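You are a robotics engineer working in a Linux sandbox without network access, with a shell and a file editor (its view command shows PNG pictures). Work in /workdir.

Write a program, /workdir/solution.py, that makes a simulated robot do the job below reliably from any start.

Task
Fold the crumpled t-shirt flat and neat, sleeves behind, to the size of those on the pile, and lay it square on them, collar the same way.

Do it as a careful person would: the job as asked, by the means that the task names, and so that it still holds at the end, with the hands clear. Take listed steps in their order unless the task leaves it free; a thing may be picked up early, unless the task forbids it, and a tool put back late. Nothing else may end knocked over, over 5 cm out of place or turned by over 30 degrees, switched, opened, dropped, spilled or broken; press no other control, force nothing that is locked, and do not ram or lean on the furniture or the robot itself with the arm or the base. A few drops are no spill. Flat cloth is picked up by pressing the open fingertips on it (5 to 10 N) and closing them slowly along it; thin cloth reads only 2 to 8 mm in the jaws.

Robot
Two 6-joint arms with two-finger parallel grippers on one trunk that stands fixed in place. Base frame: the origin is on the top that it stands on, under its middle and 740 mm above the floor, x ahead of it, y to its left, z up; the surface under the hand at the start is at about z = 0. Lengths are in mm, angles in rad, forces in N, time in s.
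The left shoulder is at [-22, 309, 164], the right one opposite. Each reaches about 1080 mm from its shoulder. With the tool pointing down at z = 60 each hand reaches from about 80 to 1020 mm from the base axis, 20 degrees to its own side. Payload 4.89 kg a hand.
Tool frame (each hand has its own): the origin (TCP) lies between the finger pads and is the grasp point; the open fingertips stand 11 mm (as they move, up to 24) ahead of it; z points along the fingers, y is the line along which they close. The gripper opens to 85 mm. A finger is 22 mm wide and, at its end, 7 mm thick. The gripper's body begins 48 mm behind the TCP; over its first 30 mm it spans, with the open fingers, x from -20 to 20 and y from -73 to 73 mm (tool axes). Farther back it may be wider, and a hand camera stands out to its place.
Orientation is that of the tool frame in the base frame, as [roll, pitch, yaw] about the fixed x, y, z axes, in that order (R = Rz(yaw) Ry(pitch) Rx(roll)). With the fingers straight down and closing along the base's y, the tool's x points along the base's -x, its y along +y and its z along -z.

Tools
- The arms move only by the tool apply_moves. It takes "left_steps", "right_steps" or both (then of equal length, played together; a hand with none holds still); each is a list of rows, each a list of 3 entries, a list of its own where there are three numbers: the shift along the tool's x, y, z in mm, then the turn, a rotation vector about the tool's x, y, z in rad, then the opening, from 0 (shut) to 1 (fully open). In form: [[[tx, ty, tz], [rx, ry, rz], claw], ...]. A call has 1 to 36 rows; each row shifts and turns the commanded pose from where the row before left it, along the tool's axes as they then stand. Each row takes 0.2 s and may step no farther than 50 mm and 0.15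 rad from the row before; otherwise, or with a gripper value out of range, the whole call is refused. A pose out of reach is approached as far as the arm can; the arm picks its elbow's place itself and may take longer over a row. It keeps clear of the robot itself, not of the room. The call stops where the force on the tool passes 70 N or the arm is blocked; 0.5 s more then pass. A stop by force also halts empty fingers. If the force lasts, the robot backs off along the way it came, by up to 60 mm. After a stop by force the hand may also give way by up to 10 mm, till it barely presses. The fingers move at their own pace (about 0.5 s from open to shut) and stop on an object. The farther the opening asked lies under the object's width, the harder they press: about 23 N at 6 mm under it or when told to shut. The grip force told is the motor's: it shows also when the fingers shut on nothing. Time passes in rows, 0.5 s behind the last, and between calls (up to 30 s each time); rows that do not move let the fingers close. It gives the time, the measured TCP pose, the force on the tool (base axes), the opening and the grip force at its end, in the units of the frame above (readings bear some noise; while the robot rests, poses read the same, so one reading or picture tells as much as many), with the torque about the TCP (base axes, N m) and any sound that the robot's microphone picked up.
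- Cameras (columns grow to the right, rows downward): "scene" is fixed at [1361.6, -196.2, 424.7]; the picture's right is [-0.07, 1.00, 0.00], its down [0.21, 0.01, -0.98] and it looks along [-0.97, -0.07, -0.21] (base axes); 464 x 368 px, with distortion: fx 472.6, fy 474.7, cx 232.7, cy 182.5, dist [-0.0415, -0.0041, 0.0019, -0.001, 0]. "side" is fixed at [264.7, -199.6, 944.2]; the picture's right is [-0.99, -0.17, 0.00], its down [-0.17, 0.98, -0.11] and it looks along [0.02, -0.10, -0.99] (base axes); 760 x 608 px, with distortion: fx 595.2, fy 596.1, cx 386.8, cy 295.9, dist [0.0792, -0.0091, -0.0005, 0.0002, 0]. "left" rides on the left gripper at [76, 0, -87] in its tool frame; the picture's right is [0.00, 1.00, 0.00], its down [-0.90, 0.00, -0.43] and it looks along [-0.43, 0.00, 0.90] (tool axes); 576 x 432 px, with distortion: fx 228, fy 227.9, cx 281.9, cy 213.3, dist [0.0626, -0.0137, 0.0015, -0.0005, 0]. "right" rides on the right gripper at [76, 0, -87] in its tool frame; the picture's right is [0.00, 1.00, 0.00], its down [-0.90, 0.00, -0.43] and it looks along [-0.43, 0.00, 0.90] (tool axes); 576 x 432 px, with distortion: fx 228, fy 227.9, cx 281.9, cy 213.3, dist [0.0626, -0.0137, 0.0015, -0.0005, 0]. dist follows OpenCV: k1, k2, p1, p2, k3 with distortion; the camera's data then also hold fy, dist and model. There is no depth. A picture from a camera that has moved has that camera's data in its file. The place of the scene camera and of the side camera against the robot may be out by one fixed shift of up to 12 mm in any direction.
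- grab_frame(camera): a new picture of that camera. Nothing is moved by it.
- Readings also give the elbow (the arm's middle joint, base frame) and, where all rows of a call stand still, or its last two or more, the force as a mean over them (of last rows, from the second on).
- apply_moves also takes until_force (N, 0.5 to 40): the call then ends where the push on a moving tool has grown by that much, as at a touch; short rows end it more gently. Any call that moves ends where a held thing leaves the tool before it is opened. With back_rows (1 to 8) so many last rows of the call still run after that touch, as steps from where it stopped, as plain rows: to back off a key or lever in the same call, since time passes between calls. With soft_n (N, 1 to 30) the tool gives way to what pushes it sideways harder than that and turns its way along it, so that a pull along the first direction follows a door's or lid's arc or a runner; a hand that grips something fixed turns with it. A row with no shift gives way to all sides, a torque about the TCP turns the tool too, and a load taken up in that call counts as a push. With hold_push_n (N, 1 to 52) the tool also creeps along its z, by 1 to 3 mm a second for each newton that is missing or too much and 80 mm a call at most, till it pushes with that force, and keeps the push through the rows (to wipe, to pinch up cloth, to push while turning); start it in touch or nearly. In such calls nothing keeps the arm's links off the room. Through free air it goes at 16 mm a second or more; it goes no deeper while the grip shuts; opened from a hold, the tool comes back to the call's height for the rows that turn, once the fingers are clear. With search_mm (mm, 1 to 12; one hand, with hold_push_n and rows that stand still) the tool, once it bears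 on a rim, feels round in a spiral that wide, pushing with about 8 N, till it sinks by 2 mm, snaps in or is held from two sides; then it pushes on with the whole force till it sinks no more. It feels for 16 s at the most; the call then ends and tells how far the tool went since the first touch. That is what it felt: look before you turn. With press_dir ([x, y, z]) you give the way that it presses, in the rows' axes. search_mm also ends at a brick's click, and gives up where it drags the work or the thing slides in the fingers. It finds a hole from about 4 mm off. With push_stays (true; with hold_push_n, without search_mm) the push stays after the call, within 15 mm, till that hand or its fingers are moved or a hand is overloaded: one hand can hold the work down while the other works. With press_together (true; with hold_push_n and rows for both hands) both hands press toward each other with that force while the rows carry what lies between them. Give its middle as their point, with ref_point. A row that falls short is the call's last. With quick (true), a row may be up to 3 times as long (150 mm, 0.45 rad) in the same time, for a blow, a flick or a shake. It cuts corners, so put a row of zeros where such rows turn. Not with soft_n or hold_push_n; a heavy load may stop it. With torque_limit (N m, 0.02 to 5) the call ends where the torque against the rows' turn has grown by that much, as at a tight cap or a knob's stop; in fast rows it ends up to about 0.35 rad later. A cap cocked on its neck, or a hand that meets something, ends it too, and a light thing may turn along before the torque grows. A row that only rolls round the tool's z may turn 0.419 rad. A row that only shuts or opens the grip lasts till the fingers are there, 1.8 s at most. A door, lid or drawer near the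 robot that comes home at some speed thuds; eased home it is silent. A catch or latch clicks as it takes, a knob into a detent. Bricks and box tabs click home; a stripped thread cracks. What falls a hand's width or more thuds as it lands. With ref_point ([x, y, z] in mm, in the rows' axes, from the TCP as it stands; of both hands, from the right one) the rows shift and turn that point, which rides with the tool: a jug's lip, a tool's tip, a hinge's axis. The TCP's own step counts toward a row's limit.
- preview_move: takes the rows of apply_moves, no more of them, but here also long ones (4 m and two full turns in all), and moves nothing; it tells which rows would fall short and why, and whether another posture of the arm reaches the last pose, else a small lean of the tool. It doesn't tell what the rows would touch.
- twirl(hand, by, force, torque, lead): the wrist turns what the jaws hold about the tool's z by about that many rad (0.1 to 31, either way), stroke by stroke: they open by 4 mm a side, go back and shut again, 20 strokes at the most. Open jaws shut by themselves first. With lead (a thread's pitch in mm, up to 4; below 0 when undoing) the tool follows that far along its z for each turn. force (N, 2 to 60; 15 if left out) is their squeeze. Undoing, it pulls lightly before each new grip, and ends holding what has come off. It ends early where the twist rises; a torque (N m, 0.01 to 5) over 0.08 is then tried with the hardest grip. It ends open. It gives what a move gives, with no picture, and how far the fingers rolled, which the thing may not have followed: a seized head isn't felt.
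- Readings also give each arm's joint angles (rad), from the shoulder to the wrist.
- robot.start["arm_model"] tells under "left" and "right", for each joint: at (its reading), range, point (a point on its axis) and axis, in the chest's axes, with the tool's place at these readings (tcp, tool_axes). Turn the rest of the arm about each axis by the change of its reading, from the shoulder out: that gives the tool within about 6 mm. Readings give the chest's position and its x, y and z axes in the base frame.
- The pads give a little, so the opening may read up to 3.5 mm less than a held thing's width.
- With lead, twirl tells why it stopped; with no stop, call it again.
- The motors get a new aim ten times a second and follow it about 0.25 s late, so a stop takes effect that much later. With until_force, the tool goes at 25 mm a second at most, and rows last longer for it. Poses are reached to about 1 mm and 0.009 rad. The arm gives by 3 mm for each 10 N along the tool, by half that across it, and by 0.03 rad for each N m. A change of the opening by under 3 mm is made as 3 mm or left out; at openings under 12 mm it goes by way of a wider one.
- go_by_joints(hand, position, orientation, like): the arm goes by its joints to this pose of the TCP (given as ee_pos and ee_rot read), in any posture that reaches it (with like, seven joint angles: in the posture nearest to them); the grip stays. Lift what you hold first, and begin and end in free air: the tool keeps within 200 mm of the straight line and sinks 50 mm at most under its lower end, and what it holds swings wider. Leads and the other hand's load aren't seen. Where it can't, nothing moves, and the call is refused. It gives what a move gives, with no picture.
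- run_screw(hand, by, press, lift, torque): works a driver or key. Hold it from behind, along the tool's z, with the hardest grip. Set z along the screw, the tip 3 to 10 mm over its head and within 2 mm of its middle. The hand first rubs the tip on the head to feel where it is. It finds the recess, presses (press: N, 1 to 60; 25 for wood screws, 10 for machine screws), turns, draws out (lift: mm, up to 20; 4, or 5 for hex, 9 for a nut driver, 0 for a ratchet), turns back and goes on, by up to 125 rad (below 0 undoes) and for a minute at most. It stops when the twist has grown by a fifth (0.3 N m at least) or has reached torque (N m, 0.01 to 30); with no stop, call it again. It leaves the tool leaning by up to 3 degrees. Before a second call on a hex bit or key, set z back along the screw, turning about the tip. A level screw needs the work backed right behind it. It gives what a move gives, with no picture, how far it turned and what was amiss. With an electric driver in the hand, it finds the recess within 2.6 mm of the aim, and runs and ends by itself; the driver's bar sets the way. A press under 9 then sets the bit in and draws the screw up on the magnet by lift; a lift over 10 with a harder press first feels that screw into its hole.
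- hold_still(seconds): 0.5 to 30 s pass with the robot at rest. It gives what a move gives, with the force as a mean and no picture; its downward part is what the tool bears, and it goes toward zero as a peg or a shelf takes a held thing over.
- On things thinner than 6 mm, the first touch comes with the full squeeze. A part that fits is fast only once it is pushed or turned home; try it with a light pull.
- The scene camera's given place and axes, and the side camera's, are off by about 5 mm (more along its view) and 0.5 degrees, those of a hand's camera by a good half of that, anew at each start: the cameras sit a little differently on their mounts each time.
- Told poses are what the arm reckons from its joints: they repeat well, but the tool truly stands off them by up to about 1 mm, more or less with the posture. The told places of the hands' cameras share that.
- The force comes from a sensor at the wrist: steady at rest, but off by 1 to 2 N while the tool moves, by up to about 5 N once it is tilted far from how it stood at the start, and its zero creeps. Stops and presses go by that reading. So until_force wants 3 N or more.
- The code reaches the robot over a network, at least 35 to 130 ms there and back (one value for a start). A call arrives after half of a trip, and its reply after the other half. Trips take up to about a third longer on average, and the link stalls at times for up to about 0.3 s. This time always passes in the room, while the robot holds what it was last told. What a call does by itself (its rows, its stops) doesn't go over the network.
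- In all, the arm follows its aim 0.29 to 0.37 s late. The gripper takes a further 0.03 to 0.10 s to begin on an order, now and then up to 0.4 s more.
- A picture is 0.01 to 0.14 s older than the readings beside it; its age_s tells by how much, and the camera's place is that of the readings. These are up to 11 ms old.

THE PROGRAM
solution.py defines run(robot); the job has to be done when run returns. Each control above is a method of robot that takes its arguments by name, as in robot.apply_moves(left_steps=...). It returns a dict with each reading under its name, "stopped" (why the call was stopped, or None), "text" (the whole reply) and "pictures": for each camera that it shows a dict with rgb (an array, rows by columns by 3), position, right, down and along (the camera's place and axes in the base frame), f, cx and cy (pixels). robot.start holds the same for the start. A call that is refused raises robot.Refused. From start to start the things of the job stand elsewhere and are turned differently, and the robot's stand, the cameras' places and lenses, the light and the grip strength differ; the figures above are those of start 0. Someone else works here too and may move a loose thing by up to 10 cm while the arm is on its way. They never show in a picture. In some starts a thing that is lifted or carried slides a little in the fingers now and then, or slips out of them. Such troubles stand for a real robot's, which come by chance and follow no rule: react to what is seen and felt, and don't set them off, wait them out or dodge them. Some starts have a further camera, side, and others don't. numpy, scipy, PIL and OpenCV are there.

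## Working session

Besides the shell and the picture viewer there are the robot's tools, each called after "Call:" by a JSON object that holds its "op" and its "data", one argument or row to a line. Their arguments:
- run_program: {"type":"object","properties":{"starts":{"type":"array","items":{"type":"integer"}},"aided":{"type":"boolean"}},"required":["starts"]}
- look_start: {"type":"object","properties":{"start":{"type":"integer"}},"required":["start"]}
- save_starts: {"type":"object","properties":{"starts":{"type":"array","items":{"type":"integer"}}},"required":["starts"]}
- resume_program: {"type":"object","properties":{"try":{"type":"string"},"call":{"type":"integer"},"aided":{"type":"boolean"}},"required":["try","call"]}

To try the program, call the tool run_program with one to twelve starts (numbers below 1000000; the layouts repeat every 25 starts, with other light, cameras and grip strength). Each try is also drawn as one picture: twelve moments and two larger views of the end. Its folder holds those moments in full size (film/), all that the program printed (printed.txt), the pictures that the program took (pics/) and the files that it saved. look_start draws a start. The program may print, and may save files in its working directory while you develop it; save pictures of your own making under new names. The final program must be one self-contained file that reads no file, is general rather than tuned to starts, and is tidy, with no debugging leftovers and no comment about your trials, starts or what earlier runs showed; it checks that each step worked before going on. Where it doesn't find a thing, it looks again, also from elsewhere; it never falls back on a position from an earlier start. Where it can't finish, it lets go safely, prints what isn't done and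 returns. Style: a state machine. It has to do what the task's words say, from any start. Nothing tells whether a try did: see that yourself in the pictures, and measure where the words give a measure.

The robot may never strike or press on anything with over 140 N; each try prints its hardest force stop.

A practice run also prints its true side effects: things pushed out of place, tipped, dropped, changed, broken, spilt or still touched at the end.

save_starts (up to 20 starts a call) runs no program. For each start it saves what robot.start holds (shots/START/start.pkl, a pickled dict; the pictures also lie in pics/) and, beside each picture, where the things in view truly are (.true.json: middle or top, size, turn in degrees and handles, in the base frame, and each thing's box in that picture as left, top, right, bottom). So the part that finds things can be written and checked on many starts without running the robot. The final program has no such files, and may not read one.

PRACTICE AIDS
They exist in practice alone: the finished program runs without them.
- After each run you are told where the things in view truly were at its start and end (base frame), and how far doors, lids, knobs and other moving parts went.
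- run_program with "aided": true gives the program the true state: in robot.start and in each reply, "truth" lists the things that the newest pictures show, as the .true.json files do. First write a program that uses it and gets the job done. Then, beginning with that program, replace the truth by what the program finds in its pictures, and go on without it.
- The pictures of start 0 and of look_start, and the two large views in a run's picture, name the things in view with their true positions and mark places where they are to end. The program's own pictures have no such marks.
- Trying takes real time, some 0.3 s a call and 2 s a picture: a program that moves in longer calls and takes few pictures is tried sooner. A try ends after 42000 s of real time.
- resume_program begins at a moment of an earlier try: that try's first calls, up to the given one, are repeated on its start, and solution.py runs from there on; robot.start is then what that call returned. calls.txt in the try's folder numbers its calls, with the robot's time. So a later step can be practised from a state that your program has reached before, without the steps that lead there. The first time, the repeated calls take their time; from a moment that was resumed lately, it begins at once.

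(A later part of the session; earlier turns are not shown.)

```bash
cd /workdir; cat src/job.py
```

```text
# ---------------------------------------------------------------- the job

class GiveUp(Exception):
    """The job cannot be finished."""


class Job:
    """A state machine: each state does one step, checks it and returns the next state."""
    LOOKOUT = {"left": (300, -80, 560), "right": (330, -580, 560)}
    ASIDE = {"left": (420, 230, 420), "right": (380, -640, 330)}
    OPENING, PRESS, TWO_LAYERS = 0.42, 7.0, 2.55
    NEAR_LINE, SKEW, TAPER = 174.0, 0.15, 14.0
    GRIP_IN, GRIP_DOWN = 15.0, 21.0
    LOOP, DRAG_HEIGHT, TRAIL = 35.0, 445.0, 340.0
    MOST_STEPS = 45

    def __init__(self, robot):
        self.rig = Rig(robot)
        self.left, self.right = self.rig["left"], self.rig["right"]
        self.edge = self.pile_patch = self.pile = self.pile_top = None
        self.sight = self.lay = self.held = self.tip = self.grips = self.span = None
        self.flap_on_top = False

    def run(self, state=None):
        state = state or self.find_pile
        for _ in range(self.MOST_STEPS):
            try:
                state = state()
            except Stopped:
                state = self.recover
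            if state is None:
                return
        raise GiveUp("it took too many attempts")

    # ---- looking

    def go(self, places, yaw=0.0):
        """Lifts empty hands and takes them to places, one after the other where they would meet."""
        paths = {}
        for hand, place in places.items():
            arm = self.rig[hand]
            here = arm.pose[:3]
            clear = np.r_[here[:2] + 0.3 * (np.array(place[:2]) - here[:2]), max(here[2], 200)]
            paths[hand] = [arm.at(np.r_[here[:2], max(here[2], 85)], prefer=arm.pose[4:]), arm.at(clear), arm.at(place, yaw)]
            if here[2] > 180:
                paths[hand] = paths[hand][2:]
        plans = [paths]
        for hand in paths if len(paths) == 2 else ():
            arm, first = self.rig[hand], paths[hand][:1] if len(paths[hand]) > 1 else []
            outward = arm.at([max(arm.pose[0], 380), arm.pose[1] + 90 * arm.side, max(arm.pose[2], 260)])
            plans.append({**paths, hand: first + [outward, paths[hand][-1]]})
            plans.append({**paths, hand: (first or [arm.pose]) * 3 + paths[hand]})
        self.rig.move(self.roomiest(plans), pace=95)

    def roomiest(self, plans):
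        rooms = []
        for plan in plans:
            rooms.append(self.rig.room(plan))
            if rooms[-1] > 35:
                break
        return plans[int(np.argmax(rooms))]

    def views(self, places):
        self.go(places)
        return [self.rig.picture(hand) for hand in places]

    def folded_patches(self, plan):
        """The blue patches that look like a folded shirt, the squarest first."""
        found = []
        for patch in patches(plan.blue & (plan.xy[..., 0] < self.edge + 25), 60000):
            sides = cv2.minAreaRect(rim(patch))[1]
            found.append((patch.sum() / (sides[0] * sides[1]), max(sides) / min(sides), patch))
        return [patch for fill, aspect, patch in sorted(found, key=lambda f: -f[0]) if fill > 0.86 and aspect < 1.7]

    def see_shirt(self, views, z=4.0):
        plan = Plan(views, z)
        was = plan.xy[self.pile_patch > 0].mean(0)
        for patch in self.folded_patches(plan):
            if dist(plan.xy[patch > 0].mean(0), was) < 150 and abs(patch.sum() / self.pile_patch.sum() - 1) < 0.12:
                self.pile_patch = patch
        known = (plan.seen & (plan.xy[..., 0] < self.edge - 3) & (cv2.dilate(self.pile_patch, disc(6)) == 0)).astype(np.uint8)
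        found = patches(plan.blue & known, 3000)
        return Sight(plan, found[0], known) if found else None

    def measure_pile(self):
        """Feels for the pile's height and takes its outline from above."""
        middle = Plan([]).xy[self.pile_patch > 0].mean(0)
        if self.pile_top is None:
            spot = middle + [40, -30]
            self.go({"left": [*spot, 130]})
            try:
                self.rig.move({"left": [self.left.at([*spot, 100]), self.left.at([*spot, 20])]}, pace=[48, 10], until_force=3.0)
            except Stopped:
                pass
            self.pile_top = self.left.position[2] - 11
        plan = Plan(self.views({"left": [middle[0] + 20, middle[1] - 20, 530]}), 0.4 * self.pile_top)
        found = [patch for patch in self.folded_patches(plan) if dist(plan.xy[patch > 0].mean(0), middle) < 150]
        if not found:
            return False
        self.pile = Packet(Sight(plan, found[0], plan.seen.astype(np.uint8)))
        return True

    # ---- handling

    def pinch_pose(self, hand, place, yaw, z=30.0):
        return self.rig[hand].at([*place, z], yaw, along=direction(yaw))

    def pinch(self, poses, least=TWO_LAYERS, opening=OPENING):
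        """Presses the open fingertips on the cloth and shuts them along it, again where they catch too little."""
        hands = list(poses)
        self.rig.move({hand: [pose + [0, 0, lift, 0, 0, 0] for lift in (130, 24, 0)] for hand, pose in poses.items()},
                      pace=[95, 55, 12], opening=opening)
        for attempt in range(3):
            if attempt:
                opening += 0.06
                paths = {}
                for hand in hands:
                    pose = self.rig[hand].pose
                    deeper = np.r_[self.sight.inward(pose[:2], self.sight.depth(pose[:2])[0] + 6)[0], pose[2:]]
                    paths[hand] = [place + [0, 0, lift, 0, 0, 0] for place, lift in ((pose, 1), (pose, 2), (pose, 25), (deeper, 25), (deeper, 3))]
                self.rig.move(paths, pace=25, opening=opening)
            self.rig.fingers(hands, [opening] * 3 + [*np.linspace(opening, 0, round(opening / 0.09) + 1)], hold_push_n=self.PRESS + attempt)
            hands = [hand for hand in hands if self.rig[hand].width < least]
            if not hands:
                break
        return all(self.rig[hand].holding for hand in poses)

    def let_go(self, hands=HANDS):
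        self.rig.fingers(hands, [self.OPENING])

    def carry(self, lefts, rights, pace, yaw=-QUARTER):
        self.rig.move({arm.name: [arm.at(place, yaw, along=(1, 0)) for place in places]
                       for arm, places in ((self.left, lefts), (self.right, rights))}, pace=pace)

    def tension(self):
        return float((self.right.force - self.left.force)[:2] @ unit((self.left.pose - self.right.pose)[:2])) / 2

    def stretch(self, most):
        """Draws the hands apart until the cloth between them is taut."""
        for _ in range(7):
            tension, span = self.tension(), dist(self.left.pose, self.right.pose)
            if 3.3 < tension < 11 or (tension < 11 and span > most - 5):
                return
            step = np.array([0, -18 if tension >= 11 else min(24 if tension < 2.3 else 13, (most - span) / 2), 0])
            self.carry([self.left.pose[:3] + step], [self.right.pose[:3] - step], 48)

    # ---- states

    def find_pile(self):
        for places in (self.LOOKOUT, {"left": (380, 200, 560), "right": (330, -760, 560)}):
            plan = Plan(self.views(places), 0.0)
            self.edge = plan.front_edge()
            found = self.folded_patches(plan)
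            if found:
                self.pile_patch = found[0]
                break
        else:
            raise GiveUp("the pile was not found")
        if plan.xy[self.pile_patch > 0].mean(0)[1] < 100 or self.edge > 640:
            raise GiveUp("the pile or the table's free edge lies where both hands cannot work")
        if not self.measure_pile():
            return self.find_pile
        return self.survey

    def survey(self):
        """Looks at the shirt and decides what to do with it."""
        held, self.held = self.held, None
        flap_on_top, self.flap_on_top = self.flap_on_top, False
        self.sight = self.see_shirt(self.views(self.LOOKOUT), 4.0 if held else 20.0)
        if self.sight is None:
            self.sight = self.see_shirt(self.views({"left": (200, 0, 560), "right": (250, -780, 560)}), 20.0)
        if self.sight is None:
            raise GiveUp("the shirt is not on the table")
        self.lay = Lay(self.sight, *held) if held else None
        if self.lay and self.lay.misfit < 0.5:
            if flap_on_top and self.near_side_is_folded():
                return self.fold_far_side
            self.grips = self.side_grips()
            if self.grips:
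                return self.take_side
        self.tip = self.best_tip()
        return self.draw_out

    def near_side_is_folded(self):
        lay = self.lay
        return (lay.lies_lengthwise() and not lay.face_up()
                and all(abs(lay.crease_at(v) - self.pile.width / 2) < most for v, most in ((50, 20), (640, 48))))

    def side_poses(self, top, hem):
        """The poses that pinch a shoulder and the hem across the shirt's length, if the arms can take them together."""
        line = wrap(heading(top.place - hem.place) - QUARTER)
        if max(top.place[0], hem.place[0]) > self.edge - 22 or top.place[1] < -400 or dist(top.place, hem.place) < 300 or abs(line) > 1.6:
            return None
        poses = {hand: self.pinch_pose(hand, grip.place, np.clip(wrap(self.lay.downward(grip.half) + QUARTER), -1.5, 1.5) - QUARTER)
                 for hand, grip in zip(HANDS, (top, hem))}
        if any(np.linalg.norm(pose[4:]) > 0.65 or not self.rig[hand].can_roll(pose) for hand, pose in poses.items()):
            return None
        return poses if clearance(self.left.limbs(poses["left"]), self.right.limbs(poses["right"])) > 35 else None

    def side_grips(self):
        """The best pinches on one shoulder and on the hem's corner below it."""
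        fold, corner, pairs = self.pile.width / 2 + 5, np.array([Outline.HALF, Outline.LENGTH]), []
        for side in (1, -1):
            tops = [(u, Outline.top(u) + 21) for u in (fold, fold - 30, 175, 205, 250, 300)]
            hems = [(u, Outline.LENGTH - 20) for u in (216, 200, 180, fold)] + [(216, v) for v in (600, 560, 520)]
            tops, hems = ([grip for grip in (self.lay.grip(np.array([side * u, v])) for u, v in points) if grip] for points in (tops, hems))
            for grip in self.lay.end_grips():
                if dist(grip.point, corner * [side, 1]) < 75:
                    hems.append(grip)
                elif side * grip.point[0] > 100 and grip.point[1] < Outline.top(grip.point[0]) + 50:
                    tops.append(grip)
            for top in tops:
                for hem in hems:
                    inset = corner - np.abs(hem.point)
                    off = abs(abs(top.point[0]) - fold) + inset[1] + inset[0] * (0.3 if top.half == hem.half else 1.5)
                    pairs.append((top.cost + hem.cost + 0.6 * off, top, hem))
        for _, top, hem in sorted(pairs, key=lambda pair: pair[0]):
            if self.side_poses(top, hem):
                return top, hem
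        return None

    def best_tip(self):
        """Where to draw the shirt out by: a corner of its hem if one shows, else what sticks out most."""
        sight, places = self.sight, []
        if self.lay and self.lay.misfit < 0.62:
            grips = [self.lay.grip(np.array([u, Outline.LENGTH - 12])) for u in (12 - Outline.HALF, Outline.HALF - 12)]
            places = [grip.place for grip in sorted(filter(None, grips), key=lambda grip: grip.cost)]
        origin = self.lay.crease.origin if self.lay else sight.middle
        reach = self.lay.crease.local(sight.rim)[:, 1] if self.lay else np.linalg.norm(sight.rim - origin, axis=1)
        for place in places + list(sight.rim[np.argsort(-reach)][::12]):
            place, inward = sight.inward(place, 19 if self.lay else 26)
            pose = self.tip_pose("right", place, inward)
            if place[0] < self.edge - 15 and place[1] < 160 and np.linalg.norm(pose[4:]) < 0.45 and dist(place, (0, 0)) > 170:
                return pose
        raise GiveUp("the shirt lies out of reach")

    def tip_pose(self, hand, place, inward):
        pose = self.pinch_pose(hand, place, wrap(inward + 1.0, math.pi) - 1.0)
        return pose if self.rig[hand].can_roll(pose) else self.pinch_pose(hand, place, pose[3] + math.pi * -np.sign(pose[3]))

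    def draw_out(self):
        """Hangs the shirt from the right hand and lays it down as a rope: its tail is the part farthest from the grip."""
        self.go({"left": self.ASIDE["left"], "right": [*self.tip[:2], 300]}, self.tip[3] / 2)
        if not self.pinch({"right": self.tip}, 2.0):
            self.let_go()
            return self.survey
        return self.lay_rope

    def lay_rope(self):
        right = self.right
        rise = np.r_[(right.pose[:2] + [400, -80]) / 2, max(right.pose[2], 380)]
        self.rig.move({"left": [self.left.at(self.ASIDE["left"])],
                       "right": [right.at(rise), right.at([410, -70, 860], -QUARTER)]}, pace=80)
        self.rig.move({"right": [right.at([405, -130, 760]), right.at([400, -760, 130])]}, pace=60)
        return self.take_tail

    def take_tail(self):
        self.sight = sight = self.see_shirt(self.views({"left": self.LOOKOUT["left"]}), 10.0)
        if sight is None:
            self.let_go()
            return self.survey
        tail = sight.rim[np.argmax(np.linalg.norm(sight.rim - self.right.pose[:2], axis=1))]
        place, inward = sight.inward(tail, 17)
        place[0] = min(place[0], self.edge - 18)
        if place[1] < -390:
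            self.let_go()
            self.tip = self.tip_pose("right", place, inward)
            return self.draw_out
        if not self.pinch({"left": self.tip_pose("left", place, inward)}, 2.0):
            self.let_go(["left"])
            self.go({"left": self.ASIDE["left"]})
            return self.lay_rope
        self.span = (min(dist(place, self.right.pose) + 70, 660), 800)
        self.grips = None
        return self.spread

    def take_side(self):
        top, hem = self.grips
        if not self.pinch(self.side_poses(top, hem)):
            self.let_go()
            self.held = self.lay.crease.world(self.lay.held), self.lay.points
            return self.survey
        length, apart = dist(top.point, hem.point), dist(top.place, hem.place)
        self.span = (apart + 12, apart + 30) if abs(length - apart) < 25 else (length - 5, length + 58)
        sleeve_falls_on_top = (top.half == 0) == (top.point[0] > 0)
        untwisted = top.half == hem.half or abs(hem.point[0]) > Outline.HALF - 40
        self.flap_on_top = (sleeve_falls_on_top and untwisted and abs(abs(top.point[0]) - self.pile.width / 2) < 15
                            and hem.point[1] > Outline.LENGTH - 65)
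        return self.spread

    def spread(self):
        """Hangs the shirt from both hands beyond the table's edge, and drags it back over the edge to lie flat."""
        span, most = self.span
        beyond = self.edge + 85
        middle = -300 if self.grips is None else -330
        rise = [np.r_[arm.pose[:2] + 0.25 * (np.array([beyond, middle + way * span / 2]) - arm.pose[:2]), 260]
                for arm, way in ((self.left, 1), (self.right, -1))]
        self.rig.move({arm.name: [arm.at(place, 0.75 * arm.pose[3] - 0.25 * QUARTER),
                                  arm.at([beyond - 30, middle + way * span / 2, 570], -QUARTER, along=(1, 0))]
                       for arm, place, way in zip((self.left, self.right), rise, (1, -1))}, pace=75)
        if most > span:
            self.stretch(most)
        span = dist(self.left.pose, self.right.pose)
        points = self.grips and np.abs([grip.point for grip in self.grips])
        flap = points[1, 0] - self.pile.width / 2 if self.flap_on_top else 0.0
        line = Frame((self.NEAR_LINE, -420), direction(QUARTER + (self.SKEW if self.flap_on_top else 0)))
        top = min(max(span - 675, -85), self.pile_side() - 100) + 420
        hem = top + 5 - math.sqrt(span ** 2 - flap ** 2)
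        ends = line.world([(top, 0), (hem, -flap)])
        self.carry(*[[[beyond, ends[0, 1] + 45 - back, 490], [beyond - 20, ends[0, 1] + 45 - back, 70], [*end, 37]]
                     for end, back in zip(ends, (0, span))], [70, 70, 52])
        inward = self.TAPER if flap > 30 else 0.0
        if inward:
            self.turn_over({"right": line.world([top + 8 - math.sqrt(span ** 2 - (flap + 2 * inward) ** 2), flap + 2 * inward])[0]})
        if self.flap_on_top:
            points[1, 0] -= flap + inward
        self.let_go()
        self.held = line.world([(top, 0), (hem, inward)]), points
        return self.survey

    def turn_over(self, ends):
        """Carries held edges in an arc to these places, the fingers ending turned toward the new fold."""
        paths = {}
        for hand, end in ends.items():
            arm = self.rig[hand]
            back = arm.pose[:2] - end
            paths[hand] = [arm.at([*(end + back * (1 + math.cos(t)) / 2), 38 + 0.42 * np.linalg.norm(back) * math.sin(t)],
                                  prefer=unit(back) * 0.45 * t / math.pi) for t in np.linspace(0, math.pi, 6)[1:]]
        self.rig.move(paths, pace=35)

    def fold_far_side(self):
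        """The shirt lies on its face with the near side folded in: turns the far side and its sleeve over."""
        lay, side, crease = self.lay, self.lay.far_side(), self.lay.crease
        for u in range(300, 230, -7):
            sleeve = lay.locate(np.array([side * u, Outline.top(u) + 26]))[0]
            if sleeve[0] < self.edge - 18:
                break
        for u in range(220, 175, -7):
            corner = lay.locate(np.array([side * u, Outline.LENGTH - 22]))[0]
            if corner[0] < self.edge - 18:
                break
        places = dict(zip(HANDS, (sleeve, corner)))
        if not self.pinch({hand: self.pinch_pose(hand, place, heading(-crease.along)) for hand, place in places.items()}):
            self.let_go()
            self.held, self.flap_on_top = (crease.world(lay.held), lay.points), True
            return self.survey
        self.turn_over({arm.name: crease.world(crease.local(arm.pose[:2]) * [1, -1] + [apart, 2 * width + 22])[0] for arm, apart, width
                        in ((self.left, 6, self.pile.width), (self.right, -8, self.pile.width - 1.5 * self.TAPER))})
        self.let_go()
        return self.take_shoulders

    def take_shoulders(self):
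        """Checks the long strip that the shirt now is, and pinches its two shoulders."""
        self.sight = self.see_shirt(self.views(self.LOOKOUT), 8.0)
        self.strip = strip = Packet(self.sight, collar=self.lay.crease.along)
        if not self.strip_is_neat():
            self.held = self.lay.crease.world(self.lay.held), self.lay.points
            return self.survey
        self.measure_pile()
        self.go(self.LOOKOUT)
        spots = [strip.shoulder(way, self.GRIP_IN) + [self.GRIP_DOWN, 0] for way in (1, -1)]
        near, far = strip.frame.world(spots)
        self.shoulders = Frame((near + far) / 2, (near - far)[::-1] * [-1, 1])
        self.half_span, self.below_collar = dist(near, far) / 2, float(np.mean(spots, axis=0)[0])
        if not self.pinch(dict(zip(HANDS, self.pair(self.shoulders, 0, 30)))):
            self.let_go()
            return self.take_shoulders
        return self.stack

    def strip_is_neat(self):
        strip = self.strip
        return abs(strip.width - self.pile.width + self.TAPER) < 25 and strip.bulge < 25 and abs(strip.length - Outline.LENGTH) < 35

    def pile_side(self):
        return self.pile.frame.world([(a, self.pile.width / 2) for a in (0, self.pile.length)])[:, 1].min()

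    def pair(self, frame, a, z, half_span):
        """Poses for both hands on a line across some axes, which point the way that the held cloth trails."""
        along = wrap(heading(frame.along) + QUARTER) - QUARTER
        return [arm.at([*frame.world([a, way * half_span])[0], z], along - way * QUARTER)
                for arm, way in ((self.left, 1), (self.right, -1))]

    def sweep(self, pairs, pace, **options):
        self.rig.move(dict(zip(HANDS, zip(*pairs))), pace=pace, **options)

    def see_packet(self, middle, collar):
        self.sight = self.see_shirt(self.views({"left": [middle[0] + 20, middle[1] + 30, 530], "right": [450, middle[1] - 360, 330]})[:1], 12.0)
        self.packet = Packet(self.sight, collar)

    def pressing_poses(self, frame, z):
        """Open hands on the packet's middle line: the left one near the fold, the right one over the hem."""
        along = wrap(heading(frame.along) - 0.8) + 0.8
        return [arm.at([*frame.world([a, 0])[0], z], along + roll)
                for arm, a, roll in ((self.left, self.packet.length - 45, -math.pi), (self.right, 2 * self.packet.length - self.BOTH_HALVES + 35, 0))]

    BOTH_HALVES = 643.0

    def turn_packet(self):
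        """Presses on the packet and slides it round on the table, till it lies beside the pile as the pile lies."""
        packet, half = self.packet, self.packet.length / 2
        middle, along = packet.frame.world([half, 0])[0], heading(packet.frame.along)
        goal = self.pile.frame.world([self.pile.length / 2, self.pile.width + 75])[0]
        turn = wrap(heading(self.pile.frame.along) - along)
        frames = [Frame(middle + (goal - middle) * t ** 3 - half * direction(along + turn * t), direction(along + turn * t))
                  for t in np.linspace(0, 1, 16)]
        self.sweep([self.pressing_poses(frames[0], z) for z in (170, 50, 21)], [95, 60, 15], opening=1.0)
        self.sweep([self.pressing_poses(frame, 21) for frame in frames[:1] * 3 + frames], 45, hold_push_n=4.0)
        self.see_packet(goal, -self.pile.frame.along)
        return self.take_edge

    WIDE, EDGE_IN = 0.68, 42.0

    def edge_poses(self, frame, z, outward=0.0):
        along = heading(frame.along)
        return [arm.at([*frame.world(spot - [0, outward])[0], z], along + roll, along=frame.across)
                for arm, spot, roll in zip((self.left, self.right), self.edge_spots, (0, math.pi))]

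    def take_edge(self):
        """Pinches all the layers of the packet's side that faces the pile: over the hem and at the fold."""
        packet = self.packet
        self.edge_spots = np.array([(a, packet.side(a, -1) + self.EDGE_IN) for a in (2 * packet.length - self.BOTH_HALVES + 32, packet.length - 35)])
        if not self.pinch(dict(zip(HANDS, self.edge_poses(packet.frame, 29))), 6.5, self.WIDE):
            self.let_go()
            return self.take_edge
        return self.stack

    def stack(self):
        """Lifts that side over the pile's edge, drags the packet on, and spreads the pinched cloth out again."""
        packet, pile, top = self.packet, self.pile, self.pile_top
        end = Frame(pile.frame.world([(pile.length - packet.length) / 2, 0])[0], pile.frame.along)
        drawn = 85 * self.WIDE / 2 - 5
        self.sweep([self.edge_poses(packet.frame, top + 85, 5)], 20)
        self.hanging()
        self.sweep([self.edge_poses(end, top + 125, -230), self.edge_poses(end, top + 110, -drawn - 75),
                    self.edge_poses(end, top + 62, -drawn - 4), self.edge_poses(end, top + 40, -drawn)], [30, 30, 22, 11])
        self.hanging()
        for opening in np.linspace(0.25, self.WIDE, 3):
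            self.sweep([self.edge_poses(end, top + 40 - 9 * opening, 85 * (opening - self.WIDE) / 2)] * 2, 30, opening=opening)
        self.hanging()
        return self.inspect

    def hanging(self):
        pass

    def inspect(self):
        middle = self.pile.frame.world([self.pile.length / 2, 0])[0]
        self.go({"left": [middle[0] + 20, middle[1] - 20, 530], "right": [470, -150, 330]})
        self.rig.picture("left")
        return None

    def recover(self):
        """After a slip or a stop: whatever is still held goes back on the table."""
        self.held, self.flap_on_top = None, False
        holders = [arm for arm in (self.left, self.right) if arm.holding]
        if len(holders) == 2:
            self.let_go(["left"])
        elif len(holders) == 0:
            self.let_go()
            return self.survey
        else:
            self.let_go([hand for hand in HANDS if not self.rig[hand].holding])
        if self.right.holding:
            self.go({"left": self.ASIDE["left"]})
            return self.lay_rope
        self.go({"right": self.ASIDE["right"]})
        left = self.left
        self.rig.move({"left": [left.at([*left.pose[:2], max(left.pose[2], 420)]), left.at([400, -20, 780]), left.at([380, -330, 130])]}, pace=60)
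        self.let_go()
        return self.survey
```

```bash
cd /workdir; cat src/dev.py; echo ------; cat src/e5.py; echo ------; cat src/e9.py; echo ------; cat tools/mock.py
```

```text
import pickle, time
class Enough(Exception): pass
class DevRobot:
    def __init__(s,robot):
        s.limit=1e9; s.r=robot; s.start=dict(robot.start); s.start.setdefault('chest position',[0,0,164]); s.start.setdefault('arm_model',{h:{'point':[[60,y,0]]} for h,y in zip(HANDS,(420,-420))}); s.Refused=robot.Refused; s.t0=time.time(); s.f=open('log.txt','w'); s.n=0; s.last=dict(robot.start); s.tag=''; s.calls=0
    def log(s,*a): print(*a,file=s.f,flush=True)
    def shirt(s):
        t=[t for t in (s.last.get('truth') or []) if 'neck' in t]
        return t[0] if t else None
    def apply_moves(s,**kw):
        if s.last.get('time',0)>s.limit: raise Enough()
        rep=s.r.apply_moves(**kw); s.calls+=1
        s.last.update({k:v for k,v in rep.items() if k!='truth'})
        n=max(len(v) for k,v in kw.items() if k.endswith('steps'))
        f=lambda v:'['+' '.join('%.0f'%x for x in v)+']'
        g=lambda v:'['+' '.join('%.1f'%x for x in v)+']'
        s.log(f"#{s.calls} [{time.time()-s.t0:5.0f}] t={rep['time']} {s.tag} n={n} {'push' if 'hold_push_n' in kw else ''}",*[f"{h[0].upper()}{f(rep[h+'_ee_pos'])} w{rep[h+'_width']} F{g(rep[h+'_contact_force'])}" for h in HANDS], 'STOP '+rep['stopped'][:90] if rep['stopped'] else '')
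        known=('time','left_','right_','chest','left joints','right joints','stops so far','stopped in','hardest press')
        extra=[l for l in rep['text'].split('\n') if l and not l.startswith(known)]
        if extra: s.log('     text:',' | '.join(extra)[:500])
        return rep
    def grab_frame(s,camera):
        rep=s.r.grab_frame(camera=camera); s.calls+=1
        if rep.get('truth'): s.last['truth']=rep['truth']
        s.n+=1
        p=dict(rep['pictures'][camera]); p['state']={k:v for k,v in s.last.items() if k not in('pictures','text')}; p['camera']=camera
        p['png']=cv2.imencode('.png',np.asarray(p.pop('rgb')))[1]
        pickle.dump(p,open(f'p{s.n:03d}_{s.tag}_{camera}.pkl','wb'))
        t=s.shirt()
        s.log(f"#{s.calls} pic {s.n} {camera} {s.tag}",([[round(x) for x in c] for c in t['own_corners']+[t['neck']]],t['lies_open']) if t and rep.get('truth') else '')
        return rep
    def __getattr__(s,name):
        def call(**kw):
            s.calls+=1
            return getattr(s.r,name)(**kw)
        return call

def dev_top(plan,marks=(),label='',box=(0,620,-900,480),scale=1.0):
    im=np.clip(plan.colour*[215,208,190],0,255).astype('u1')
    i0,i1=[int((x-plan.LOW[0])/2) for x in box[:2]]; j0,j1=[int((y-plan.LOW[1])/2) for y in box[2:]]
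    im=im[i0:i1,j0:j1][::-1,::-1,::-1].copy()
    def px(p): return (int(((box[3]-p[1])/2-0.5)*scale),int(((box[1]-p[0])/2-0.5)*scale))
    for x in range(-300,1000,100):
        for y in range(-1100,800,100): cv2.circle(im,px((x,y)),1,(0,0,255),-1)
    for m in marks:
        if isinstance(m[0],str):
            cv2.circle(im,px(m[1]),3,m[2],1); cv2.putText(im,m[0],(px(m[1])[0]+4,px(m[1])[1]-3),0,0.4,m[2],1)
        else: cv2.polylines(im,[np.array([px(q) for q in m[0]])],True,m[1],1)
    cv2.putText(im,label,(4,14),0,0.45,(255,0,255),1)
    return im

STATES=('find_pile','survey','draw_out','lay_rope','take_tail','take_side','spread','fold_far_side','take_shoulders','fold_across','take_fold','turn_packet','take_edge','stack','inspect','recover','tuck_in','restack','adjust')
def instrument(job,r,limit=1e9):
    count=[0]
    def wrapped(name,f):
        def g():
            r.tag=name
            if r.last.get('time',0)>limit and name in('draw_out','take_side'): raise Enough()
            r.log('--',name,'at call',r.calls); sight=job.sight
            nxt=f()
            if name in('survey','take_shoulders','take_tail','inspect','fold_across','turn_packet') and job.sight is not None and job.sight is not sight:
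                count[0]+=1; mk=[]; lab=f"{count[0]} t={r.last.get('time')} {name}>{getattr(nxt,'tag',None)}"
                t=r.shirt()
                if t: mk+=[(n,c,(0,255,255)) for n,c in zip(['HR','HL','SL','SR','N'],t['own_corners']+[t['neck']])]
                lay=job.lay
                if name=='survey' and lay:
                    O=FLAT.corners; O=np.concatenate([np.linspace(a,b,20) for a,b in zip(O,np.roll(O,-1,0))])
                    mk.append(([lay.place(p) for p in O],(0,255,0)))
                    lab+=f' mis {lay.misfit:.2f} lw {lay.lies_lengthwise()} up {lay.face_up()} cr {lay.crease_at(50):.0f} {lay.crease_at(640):.0f}'
                    r.log('   halves',lay.halves.round(2).tolist())
                if getattr(nxt,'tag','')=='take_side': mk+=[(f'{q.point[0]:.0f},{q.point[1]:.0f}',q.place,(255,255,255)) for q in job.grips]
                if getattr(nxt,'tag','')=='draw_out': mk.append(('tip',job.tip,(255,255,255)))
                if name in('take_shoulders','fold_across','turn_packet'):
                    s=job.strip if name=='take_shoulders' else job.packet; lab+=f' w {s.width:.0f} l {s.length:.0f} bulge {s.bulge:.0f} mis {s.misfit:.1f} at {s.frame.world([s.length/2,0]).round()} {math.degrees(heading(s.frame.along)):.1f}'
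                    mk.append((s.frame.world(Outline(s.width,s.length).corners[:,::-1]),(0,255,0)))
                if job.pile: mk.append((job.pile.frame.world(Outline(job.pile.width,job.pile.length).corners[:,::-1]),(0,128,255)))
                r.log('  ',lab); cv2.imwrite(f'v{count[0]:02d}.jpg',dev_top(job.sight.plan,mk,lab))
            if name in('find_pile','take_shoulders') and job.pile:
                p=job.pile; r.log('   pile',p.frame.world([p.length/2,0]).round(),round(math.degrees(heading(p.frame.along)),1),round(p.width),round(p.length),'top',job.pile_top,'edge',job.edge)
            return nxt
        g.tag=name
        return g
    for name in STATES:
        if hasattr(job,name): setattr(job,name,wrapped(name,getattr(job,name)))
LAY={(309,-197):0,(304,-154):1,(289,-202):2,(281,-151):3,(270,-202):4,(284,-181):5,(298,-200):6,(241,-172):7,(286,-156):8,(326,-277):9,(274,-186):10,(296,-235):11,(338,-174):12,(284,-185):13,(244,-181):14,(261,-191):15,(275,-183):16,(286,-202):17,(322,-139):18,(305,-229):19,(340,-270):20,(293,-207):21,(346,-225):22,(314,-205):23,(260,-186):24}
def layout(r):
    c=r.shirt()['centre']; return LAY[min(LAY,key=lambda k:dist(k,c))]

def dev_setup(job,y=292):
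    job.edge=550.; job.pile_top=38.
    p=Packet.__new__(Packet); p.frame=Frame((163,y),(1,0)); p.width,p.length=279.,363.; job.pile=p
    plan=Plan([]); job.pile_patch=cv2.fillPoly(np.zeros(plan.seen.shape,np.uint8),[plan.pixels(p.frame.world(Outline(310,410).corners[:,::-1]-[20,0]))],1)
------

def run(robot):
    r=DevRobot(robot); r.log(time.ctime()); r.limit=215
    job=Job(r); k=layout(r)
    job.TAPER=(14.,24.,6.)[k%3]; r.log('layout',k,'taper',job.TAPER)
    def hanging():
        for c in ('right','scene'): r.grab_frame(camera=c)
    job.hanging=hanging
    def inspect():
        x,y=job.pile.frame.world([job.pile.length/2,0])[0]
        job.go({"left": [x+20,y-20,530], "right": [420,-120,250]})
        r.hold_still(seconds=1.5)
        for c in ('left','right','scene'): r.grab_frame(camera=c)
        t=r.shirt(); r.log('FINAL',t)
    job.inspect=inspect
    job.strip_is_neat=lambda: job.strip.width<340
    instrument(job,r,limit=140)
    try: job.run()
    except (Enough,GiveUp) as e: r.log('END',repr(e))
    except Exception:
        import traceback; r.log(traceback.format_exc()); print('crash')
    r.log(time.ctime())
------

def run(robot):
    r=DevRobot(robot); r.log(time.ctime()); r.limit=175
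    job=Job(r); dev_setup(job,298); rig=job.rig
    for a in rig.arm.values(): a.opening=0.42
    job.sight=job.see_shirt([rig.picture('left')],12.0); job.packet=p=Packet(job.sight,np.array([0,-1.]))
    r.log('packet',p.width,p.length,p.frame.origin,p.frame.along)
    def hanging():
        for c in ('right','left','scene'): r.grab_frame(camera=c)
    job.hanging=hanging
    def inspect():
        x,y=job.pile.frame.world([job.pile.length/2,0])[0]
        job.go({"left": [x+20,y-20,530], "right": [420,-120,250]})
        for c in ('left','scene'): r.grab_frame(camera=c)
        t=r.shirt(); r.log('FINAL',t)
    job.inspect=inspect
    job.recover=lambda: None
    instrument(job,r)
    try: job.run(job.turn_packet)
    except (Enough,GiveUp) as e: r.log('END',repr(e))
    except Exception:
        import traceback; r.log(traceback.format_exc()); print('crash')
    r.log(time.ctime())
------
"""Stand-in for the robot: kinematics, clearances and a paper-like cloth."""
import sys,pickle,json,os,numpy as np,importlib.util,cv2,math
sys.path.insert(0,'/workdir/tools')
from kin import Kin
from scipy.spatial.transform import Rotation as Rot
from scipy.spatial import cKDTree
SIDE=np.array([(0,17),(45,12),(78,0),(93,18),(206,68),(365,185),(277,307),(236,283),(236,660)],float)
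POLY=np.r_[SIDE,SIDE[:0:-1]*[-1,1]]
G=np.stack(np.meshgrid(np.arange(-366,367,3.),np.arange(0,661,3.)),-1).reshape(-1,2)
G=G[[cv2.pointPolygonTest(POLY.astype('f4'),tuple(map(float,p)),False)>=0 for p in G]]
def nrm(v): return v/np.linalg.norm(v)
class Mock:
    class Refused(Exception): pass
    def __init__(s,n,m):
        d=pickle.load(open(f'/workdir/shots/{n}/start.pkl','rb')); s.start=d; s.m=m; s.rng=np.random.default_rng(n)
        d['truth']=json.load(open(f'/workdir/shots/{n}/pics/000_side.true.json'))['things']
        s.K={h:Kin(d['arm_model'][h],np.array(d['chest position'])) for h in('left','right')}
        s.q={h:s.K[h].at.copy() for h in s.K}; s.p={h:np.array(d[h+'_ee_pos']) for h in s.K}; s.R={h:Rot.from_euler('xyz',d[h+'_ee_rot']).as_matrix() for h in s.K}
        s.w={h:85. for h in s.K}; s.t=0; s.arms={h:m.Arm(h,d) for h in s.K}
        t=[t for t in d['truth'] if 'neck' in t][0]
        s.P=np.array(t['centre'][:2])+(G-[0,330])*[.5,.55]; s.hold={}; s.top={}; s.w0={}; s.face=0; s.pile=np.array([161,244 if n%25 in(9,20) else 294.]); s.f={h:np.zeros(3) for h in s.K}
    def rep(s,stopped=None):
        r={'stopped':stopped,'text':'','time':round(s.t,1),'pictures':{}}
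        for h in s.K:
            r[h+'_ee_pos']=s.p[h].round(1).tolist(); r[h+'_ee_rot']=Rot.from_matrix(s.R[h]).as_euler('xyz').tolist()
            q=s.q[h]; r[h+'_joint angles']=[q[0],q[1],0,*q[2:]]; r[h+'_contact_force']=s.f[h].tolist(); r[h+'_width']=s.w[h]
        return r
    def cloth(s):
        hs=list(s.hold)
        if len(hs)==1 and s.top[hs[0]]>700:
            h=hs[0]; d=np.linalg.norm(G-G[s.hold[h]],axis=1); e=G[d.argmax()]-G[s.hold[h]]; c=(G-G[s.hold[h]])@nrm(e[::-1]*[1,-1])
            s.P=s.p[h][:2]+np.c_[c*0.25,d-170]; s.face=0
        if len(hs)==2:
            a,b=G[s.hold['left']],G[s.hold['right']]; A,B=s.p['left'][:2],s.p['right'][:2]
            T=max(0,np.linalg.norm(A-B)-np.linalg.norm(a-b)+20)*0.15; u=np.r_[nrm(A-B),0]; s.f={'left':-T*u,'right':T*u}
            e=nrm(a-b); E=nrm(A-B); c=(G-b)@(e[::-1]*[1,-1])
            tag=s.dev.tag; U=np.where(abs(G[:,0])>140,np.sign(G[:,0])*280-G[:,0],G[:,0]); n=E[::-1]*[1,-1]
            if tag in('stack','restack'):
                s.P=(A+B)/2+np.outer(np.where(G[:,1]<363,G[:,1],np.maximum(726-G[:,1],100))-61,n)+np.outer(U,E); s.face=1
            elif tag=='spread' and min(s.top.values())>400:
                if s.w0.get('laid'):
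                    mid=(s.w0['B']+B)/2; e2=nrm(A-mid); n2=e2[::-1]*[1,-1]; d=(s.w0['P']-(A-26*n2))@n2; s.P=s.w0['P']-2*np.outer(np.minimum(d,0),n2)
                else:
                    s.P=(A+B)/2+np.outer((G-(a+b)/2)@e,E)+np.outer(abs(c)-26,n); s.face=-np.sign(a[0])
                    if s.p['left'][2]<60: s.w0={'laid':1,'B':B.copy(),'P':s.P.copy()}
            elif tag=='fold_far_side' and min(s.top.values())>45:
                g=nrm(np.array([s.P[G[:,0]==0][0]-s.P[G[:,0]==0][-1]])[0]); n=g[::-1]*[1,-1]
                mid=(s.at+B)/2@n-11; d=s.P0@n-mid; s.P=s.P0-2*np.outer(np.maximum(d,0),n)
        else: s.f={h:np.zeros(3) for h in s.K}; s.w0={}
    def apply_moves(s,**kw):
        k=3 if kw.get('quick') else 1
        ns=[len(kw[h+'_steps']) for h in s.K if h+'_steps' in kw]; assert len(set(ns))==1 and 1<=ns[0]<=36
        s.t+=0.2*ns[0]+0.8+(1 if 'hold_push_n' in kw else 0)
        bad={h:[] for h in s.K}; near=(999,); pole=(999,); back=(999,); stopped=None
        for i in range(ns[0]):
            for h in s.K:
                if h+'_steps' not in kw: continue
                d,rv,o=kw[h+'_steps'][i]
                assert np.linalg.norm(d)<=50*k+1e-6 and np.linalg.norm(rv)<=0.15*k and 0<=o<=1,(d,rv,o)
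                s.p[h]=s.p[h]+s.R[h]@d; s.R[h]=s.R[h]@Rot.from_rotvec(rv).as_matrix()
                if o>0: s.hold.pop(h,None)
                elif 'hold_push_n' in kw:
                    dd=np.linalg.norm(s.P-s.p[h][:2],axis=1)
                    if dd.min()<10:
                        c=np.flatnonzero(dd<dd.min()+2.5); s.hold[h]=c[np.argmin(abs(G[c,0]))]; s.top[h]=0; s.at=s.p['right'][:2].copy(); s.P0=s.P.copy()
                s.w[h]=round(o*85,1) if o>0 else 3.0*(h in s.hold)
                if h in s.hold: s.top[h]=max(s.top[h],s.p[h][2])
                s.q[h],e=s.K[h].ik(s.p[h],s.R[h],s.q[h])
                W=s.p[h]-242*s.R[h][:,2]; rr=np.linalg.norm((W-s.K[h].pt[0])[:2])
                if e>2 or rr<np.interp(s.p[h][2],[300,600],[258,170]) or abs(np.sin(s.q[h][4]))<0.25: bad[h].append((s.p[h].round().tolist(),round(e),round(rr),s.q[h].round(2).tolist()))
                if 'until_force' in kw and s.p[h][2]<59: stopped='touch'
            r=s.rep()
            for a in s.arms.values(): a.read(r)
            L={h:a.limbs() for h,a in s.arms.items()}
            near=min(near,(round(s.m.clearance(L['left'],L['right'])),i,s.p['left'].round().tolist(),s.p['right'].round().tolist()))
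            for h in L: pole=min(pole,(round(s.m.clearance(L[h],[(np.array([0,0,0.]),np.array([0,0,60.]),45),(np.array([-60,0,105.]),np.array([45,0,105.]),33),(np.array([0,0,100.]),np.array([-120,0,800.]),18)])),h,s.p[h].round().tolist()))
            for h in L: back=min(back,(round(min(min(a[0],b[0])-r for a,b,r in L[h])),h,s.p[h].round().tolist()))
            if stopped: break
        s.cloth(); s.n=getattr(s,'n',0)+1
        for h in s.K:
            if bad[h]: print('  REACH',round(s.t),s.dev.tag,h,len(bad[h]),bad[h][0],bad[h][-1])
        if near[0]<40: print('  ARMS',round(s.t),s.dev.tag,near)
        if back[0]<-238: print('  BACK',round(s.t),s.dev.tag,back)
        if pole[0]<25: print('  POLE',round(s.t),s.dev.tag,pole)
        return s.rep(stopped)
    def grab_frame(s,camera):
        p=dict(s.start['pictures'][camera])
        if camera in s.K:
            R=s.R[camera]; p['position']=s.p[camera]+R@[76,0,-87]; p['right']=R@[0,1,0]; p['down']=R@[-.903,0,-.43]; p['along']=R@[-.43,0,.903]; p['dist']=np.zeros(5)
            v,u=np.mgrid[:432,:576]; ray=((u-p['cx'])/p['f'])[...,None]*p['right']+((v-p['cy'])/p.get('fy',p['f']))[...,None]*p['down']+p['along']
            def px(P): return np.round((np.asarray(P)[...,::-1]+[1200,400])/2).astype('i4')
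            tex=np.full((700,1100,3),(205,198,178),'u1'); m=np.zeros((700,1100),'u1'); q=np.clip(px(s.P),0,[1099,699]); m[q[:,1],q[:,0]]=1
            tex[cv2.morphologyEx(m,cv2.MORPH_CLOSE,np.ones((4,4),'u1'))>0]=(58,92,145)
            if s.face>0:
                q=np.clip(px(s.P[(abs(abs(G[:,0])-70)<45)&(abs(G[:,1]-200)<12)]),0,[1099,699]); m[:]=0; m[q[:,1],q[:,0]]=1; tex[cv2.dilate(m,np.ones((2,2),'u1'))>0]=(200,200,200)
            tex[475:]=(120,125,128)
            pl=np.zeros((700,1100),'u1'); cv2.fillPoly(pl,[px(s.pile+s.m.Outline(290,384).corners[:,::-1]-[12,0])],1)
            def hit(z):
                P=p['position']-ray*((p['position'][2]-z)/np.minimum(ray[...,2:],-1e-3)); return ((P[...,1]+1200)/2).astype('f4'),((P[...,0]+400)/2).astype('f4')
            p['rgb']=cv2.remap(tex,*hit(4),1,borderValue=(120,125,128)); p['rgb'][cv2.remap(pl,*hit(29),0)>0]=(58,92,145)
        r=s.rep(); r['pictures']={camera:p}
        t=dict([t for t in s.start['truth'] if 'neck' in t][0]); at=lambda u,v:[*s.P[np.linalg.norm(G-[u,v],axis=1).argmin()],5]
        t['own_corners']=[at(-230,655),at(230,655),at(360,185),at(-360,185)]; t['neck']=at(0,18); r['truth']=[t]; return r
    def preview_move(s,**kw): return {'text':'every row is in reach'}
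    def hold_still(s,seconds): s.t+=seconds; return s.rep()
if __name__=='__main__':
    spec=importlib.util.spec_from_file_location('solution','/workdir/solution.py'); m=importlib.util.module_from_spec(spec); spec.loader.exec_module(m)
    for n in sys.argv[1:]:
        os.system(f'rm -rf /tmp/mock{n}; mkdir -p /tmp/mock{n}'); os.chdir(f'/tmp/mock{n}')
        r=Mock(int(n),m); r.dev=type('D',(),{'tag':''})
        if hasattr(m,'DevRobot'):
            init=getattr(m,'_init',m.DevRobot.__init__); m._init=init
            def new(self,robot): init(self,robot); robot.dev=self
            m.DevRobot.__init__=new
        m.run(r); print('start',n,'sim time',round(r.t))
```

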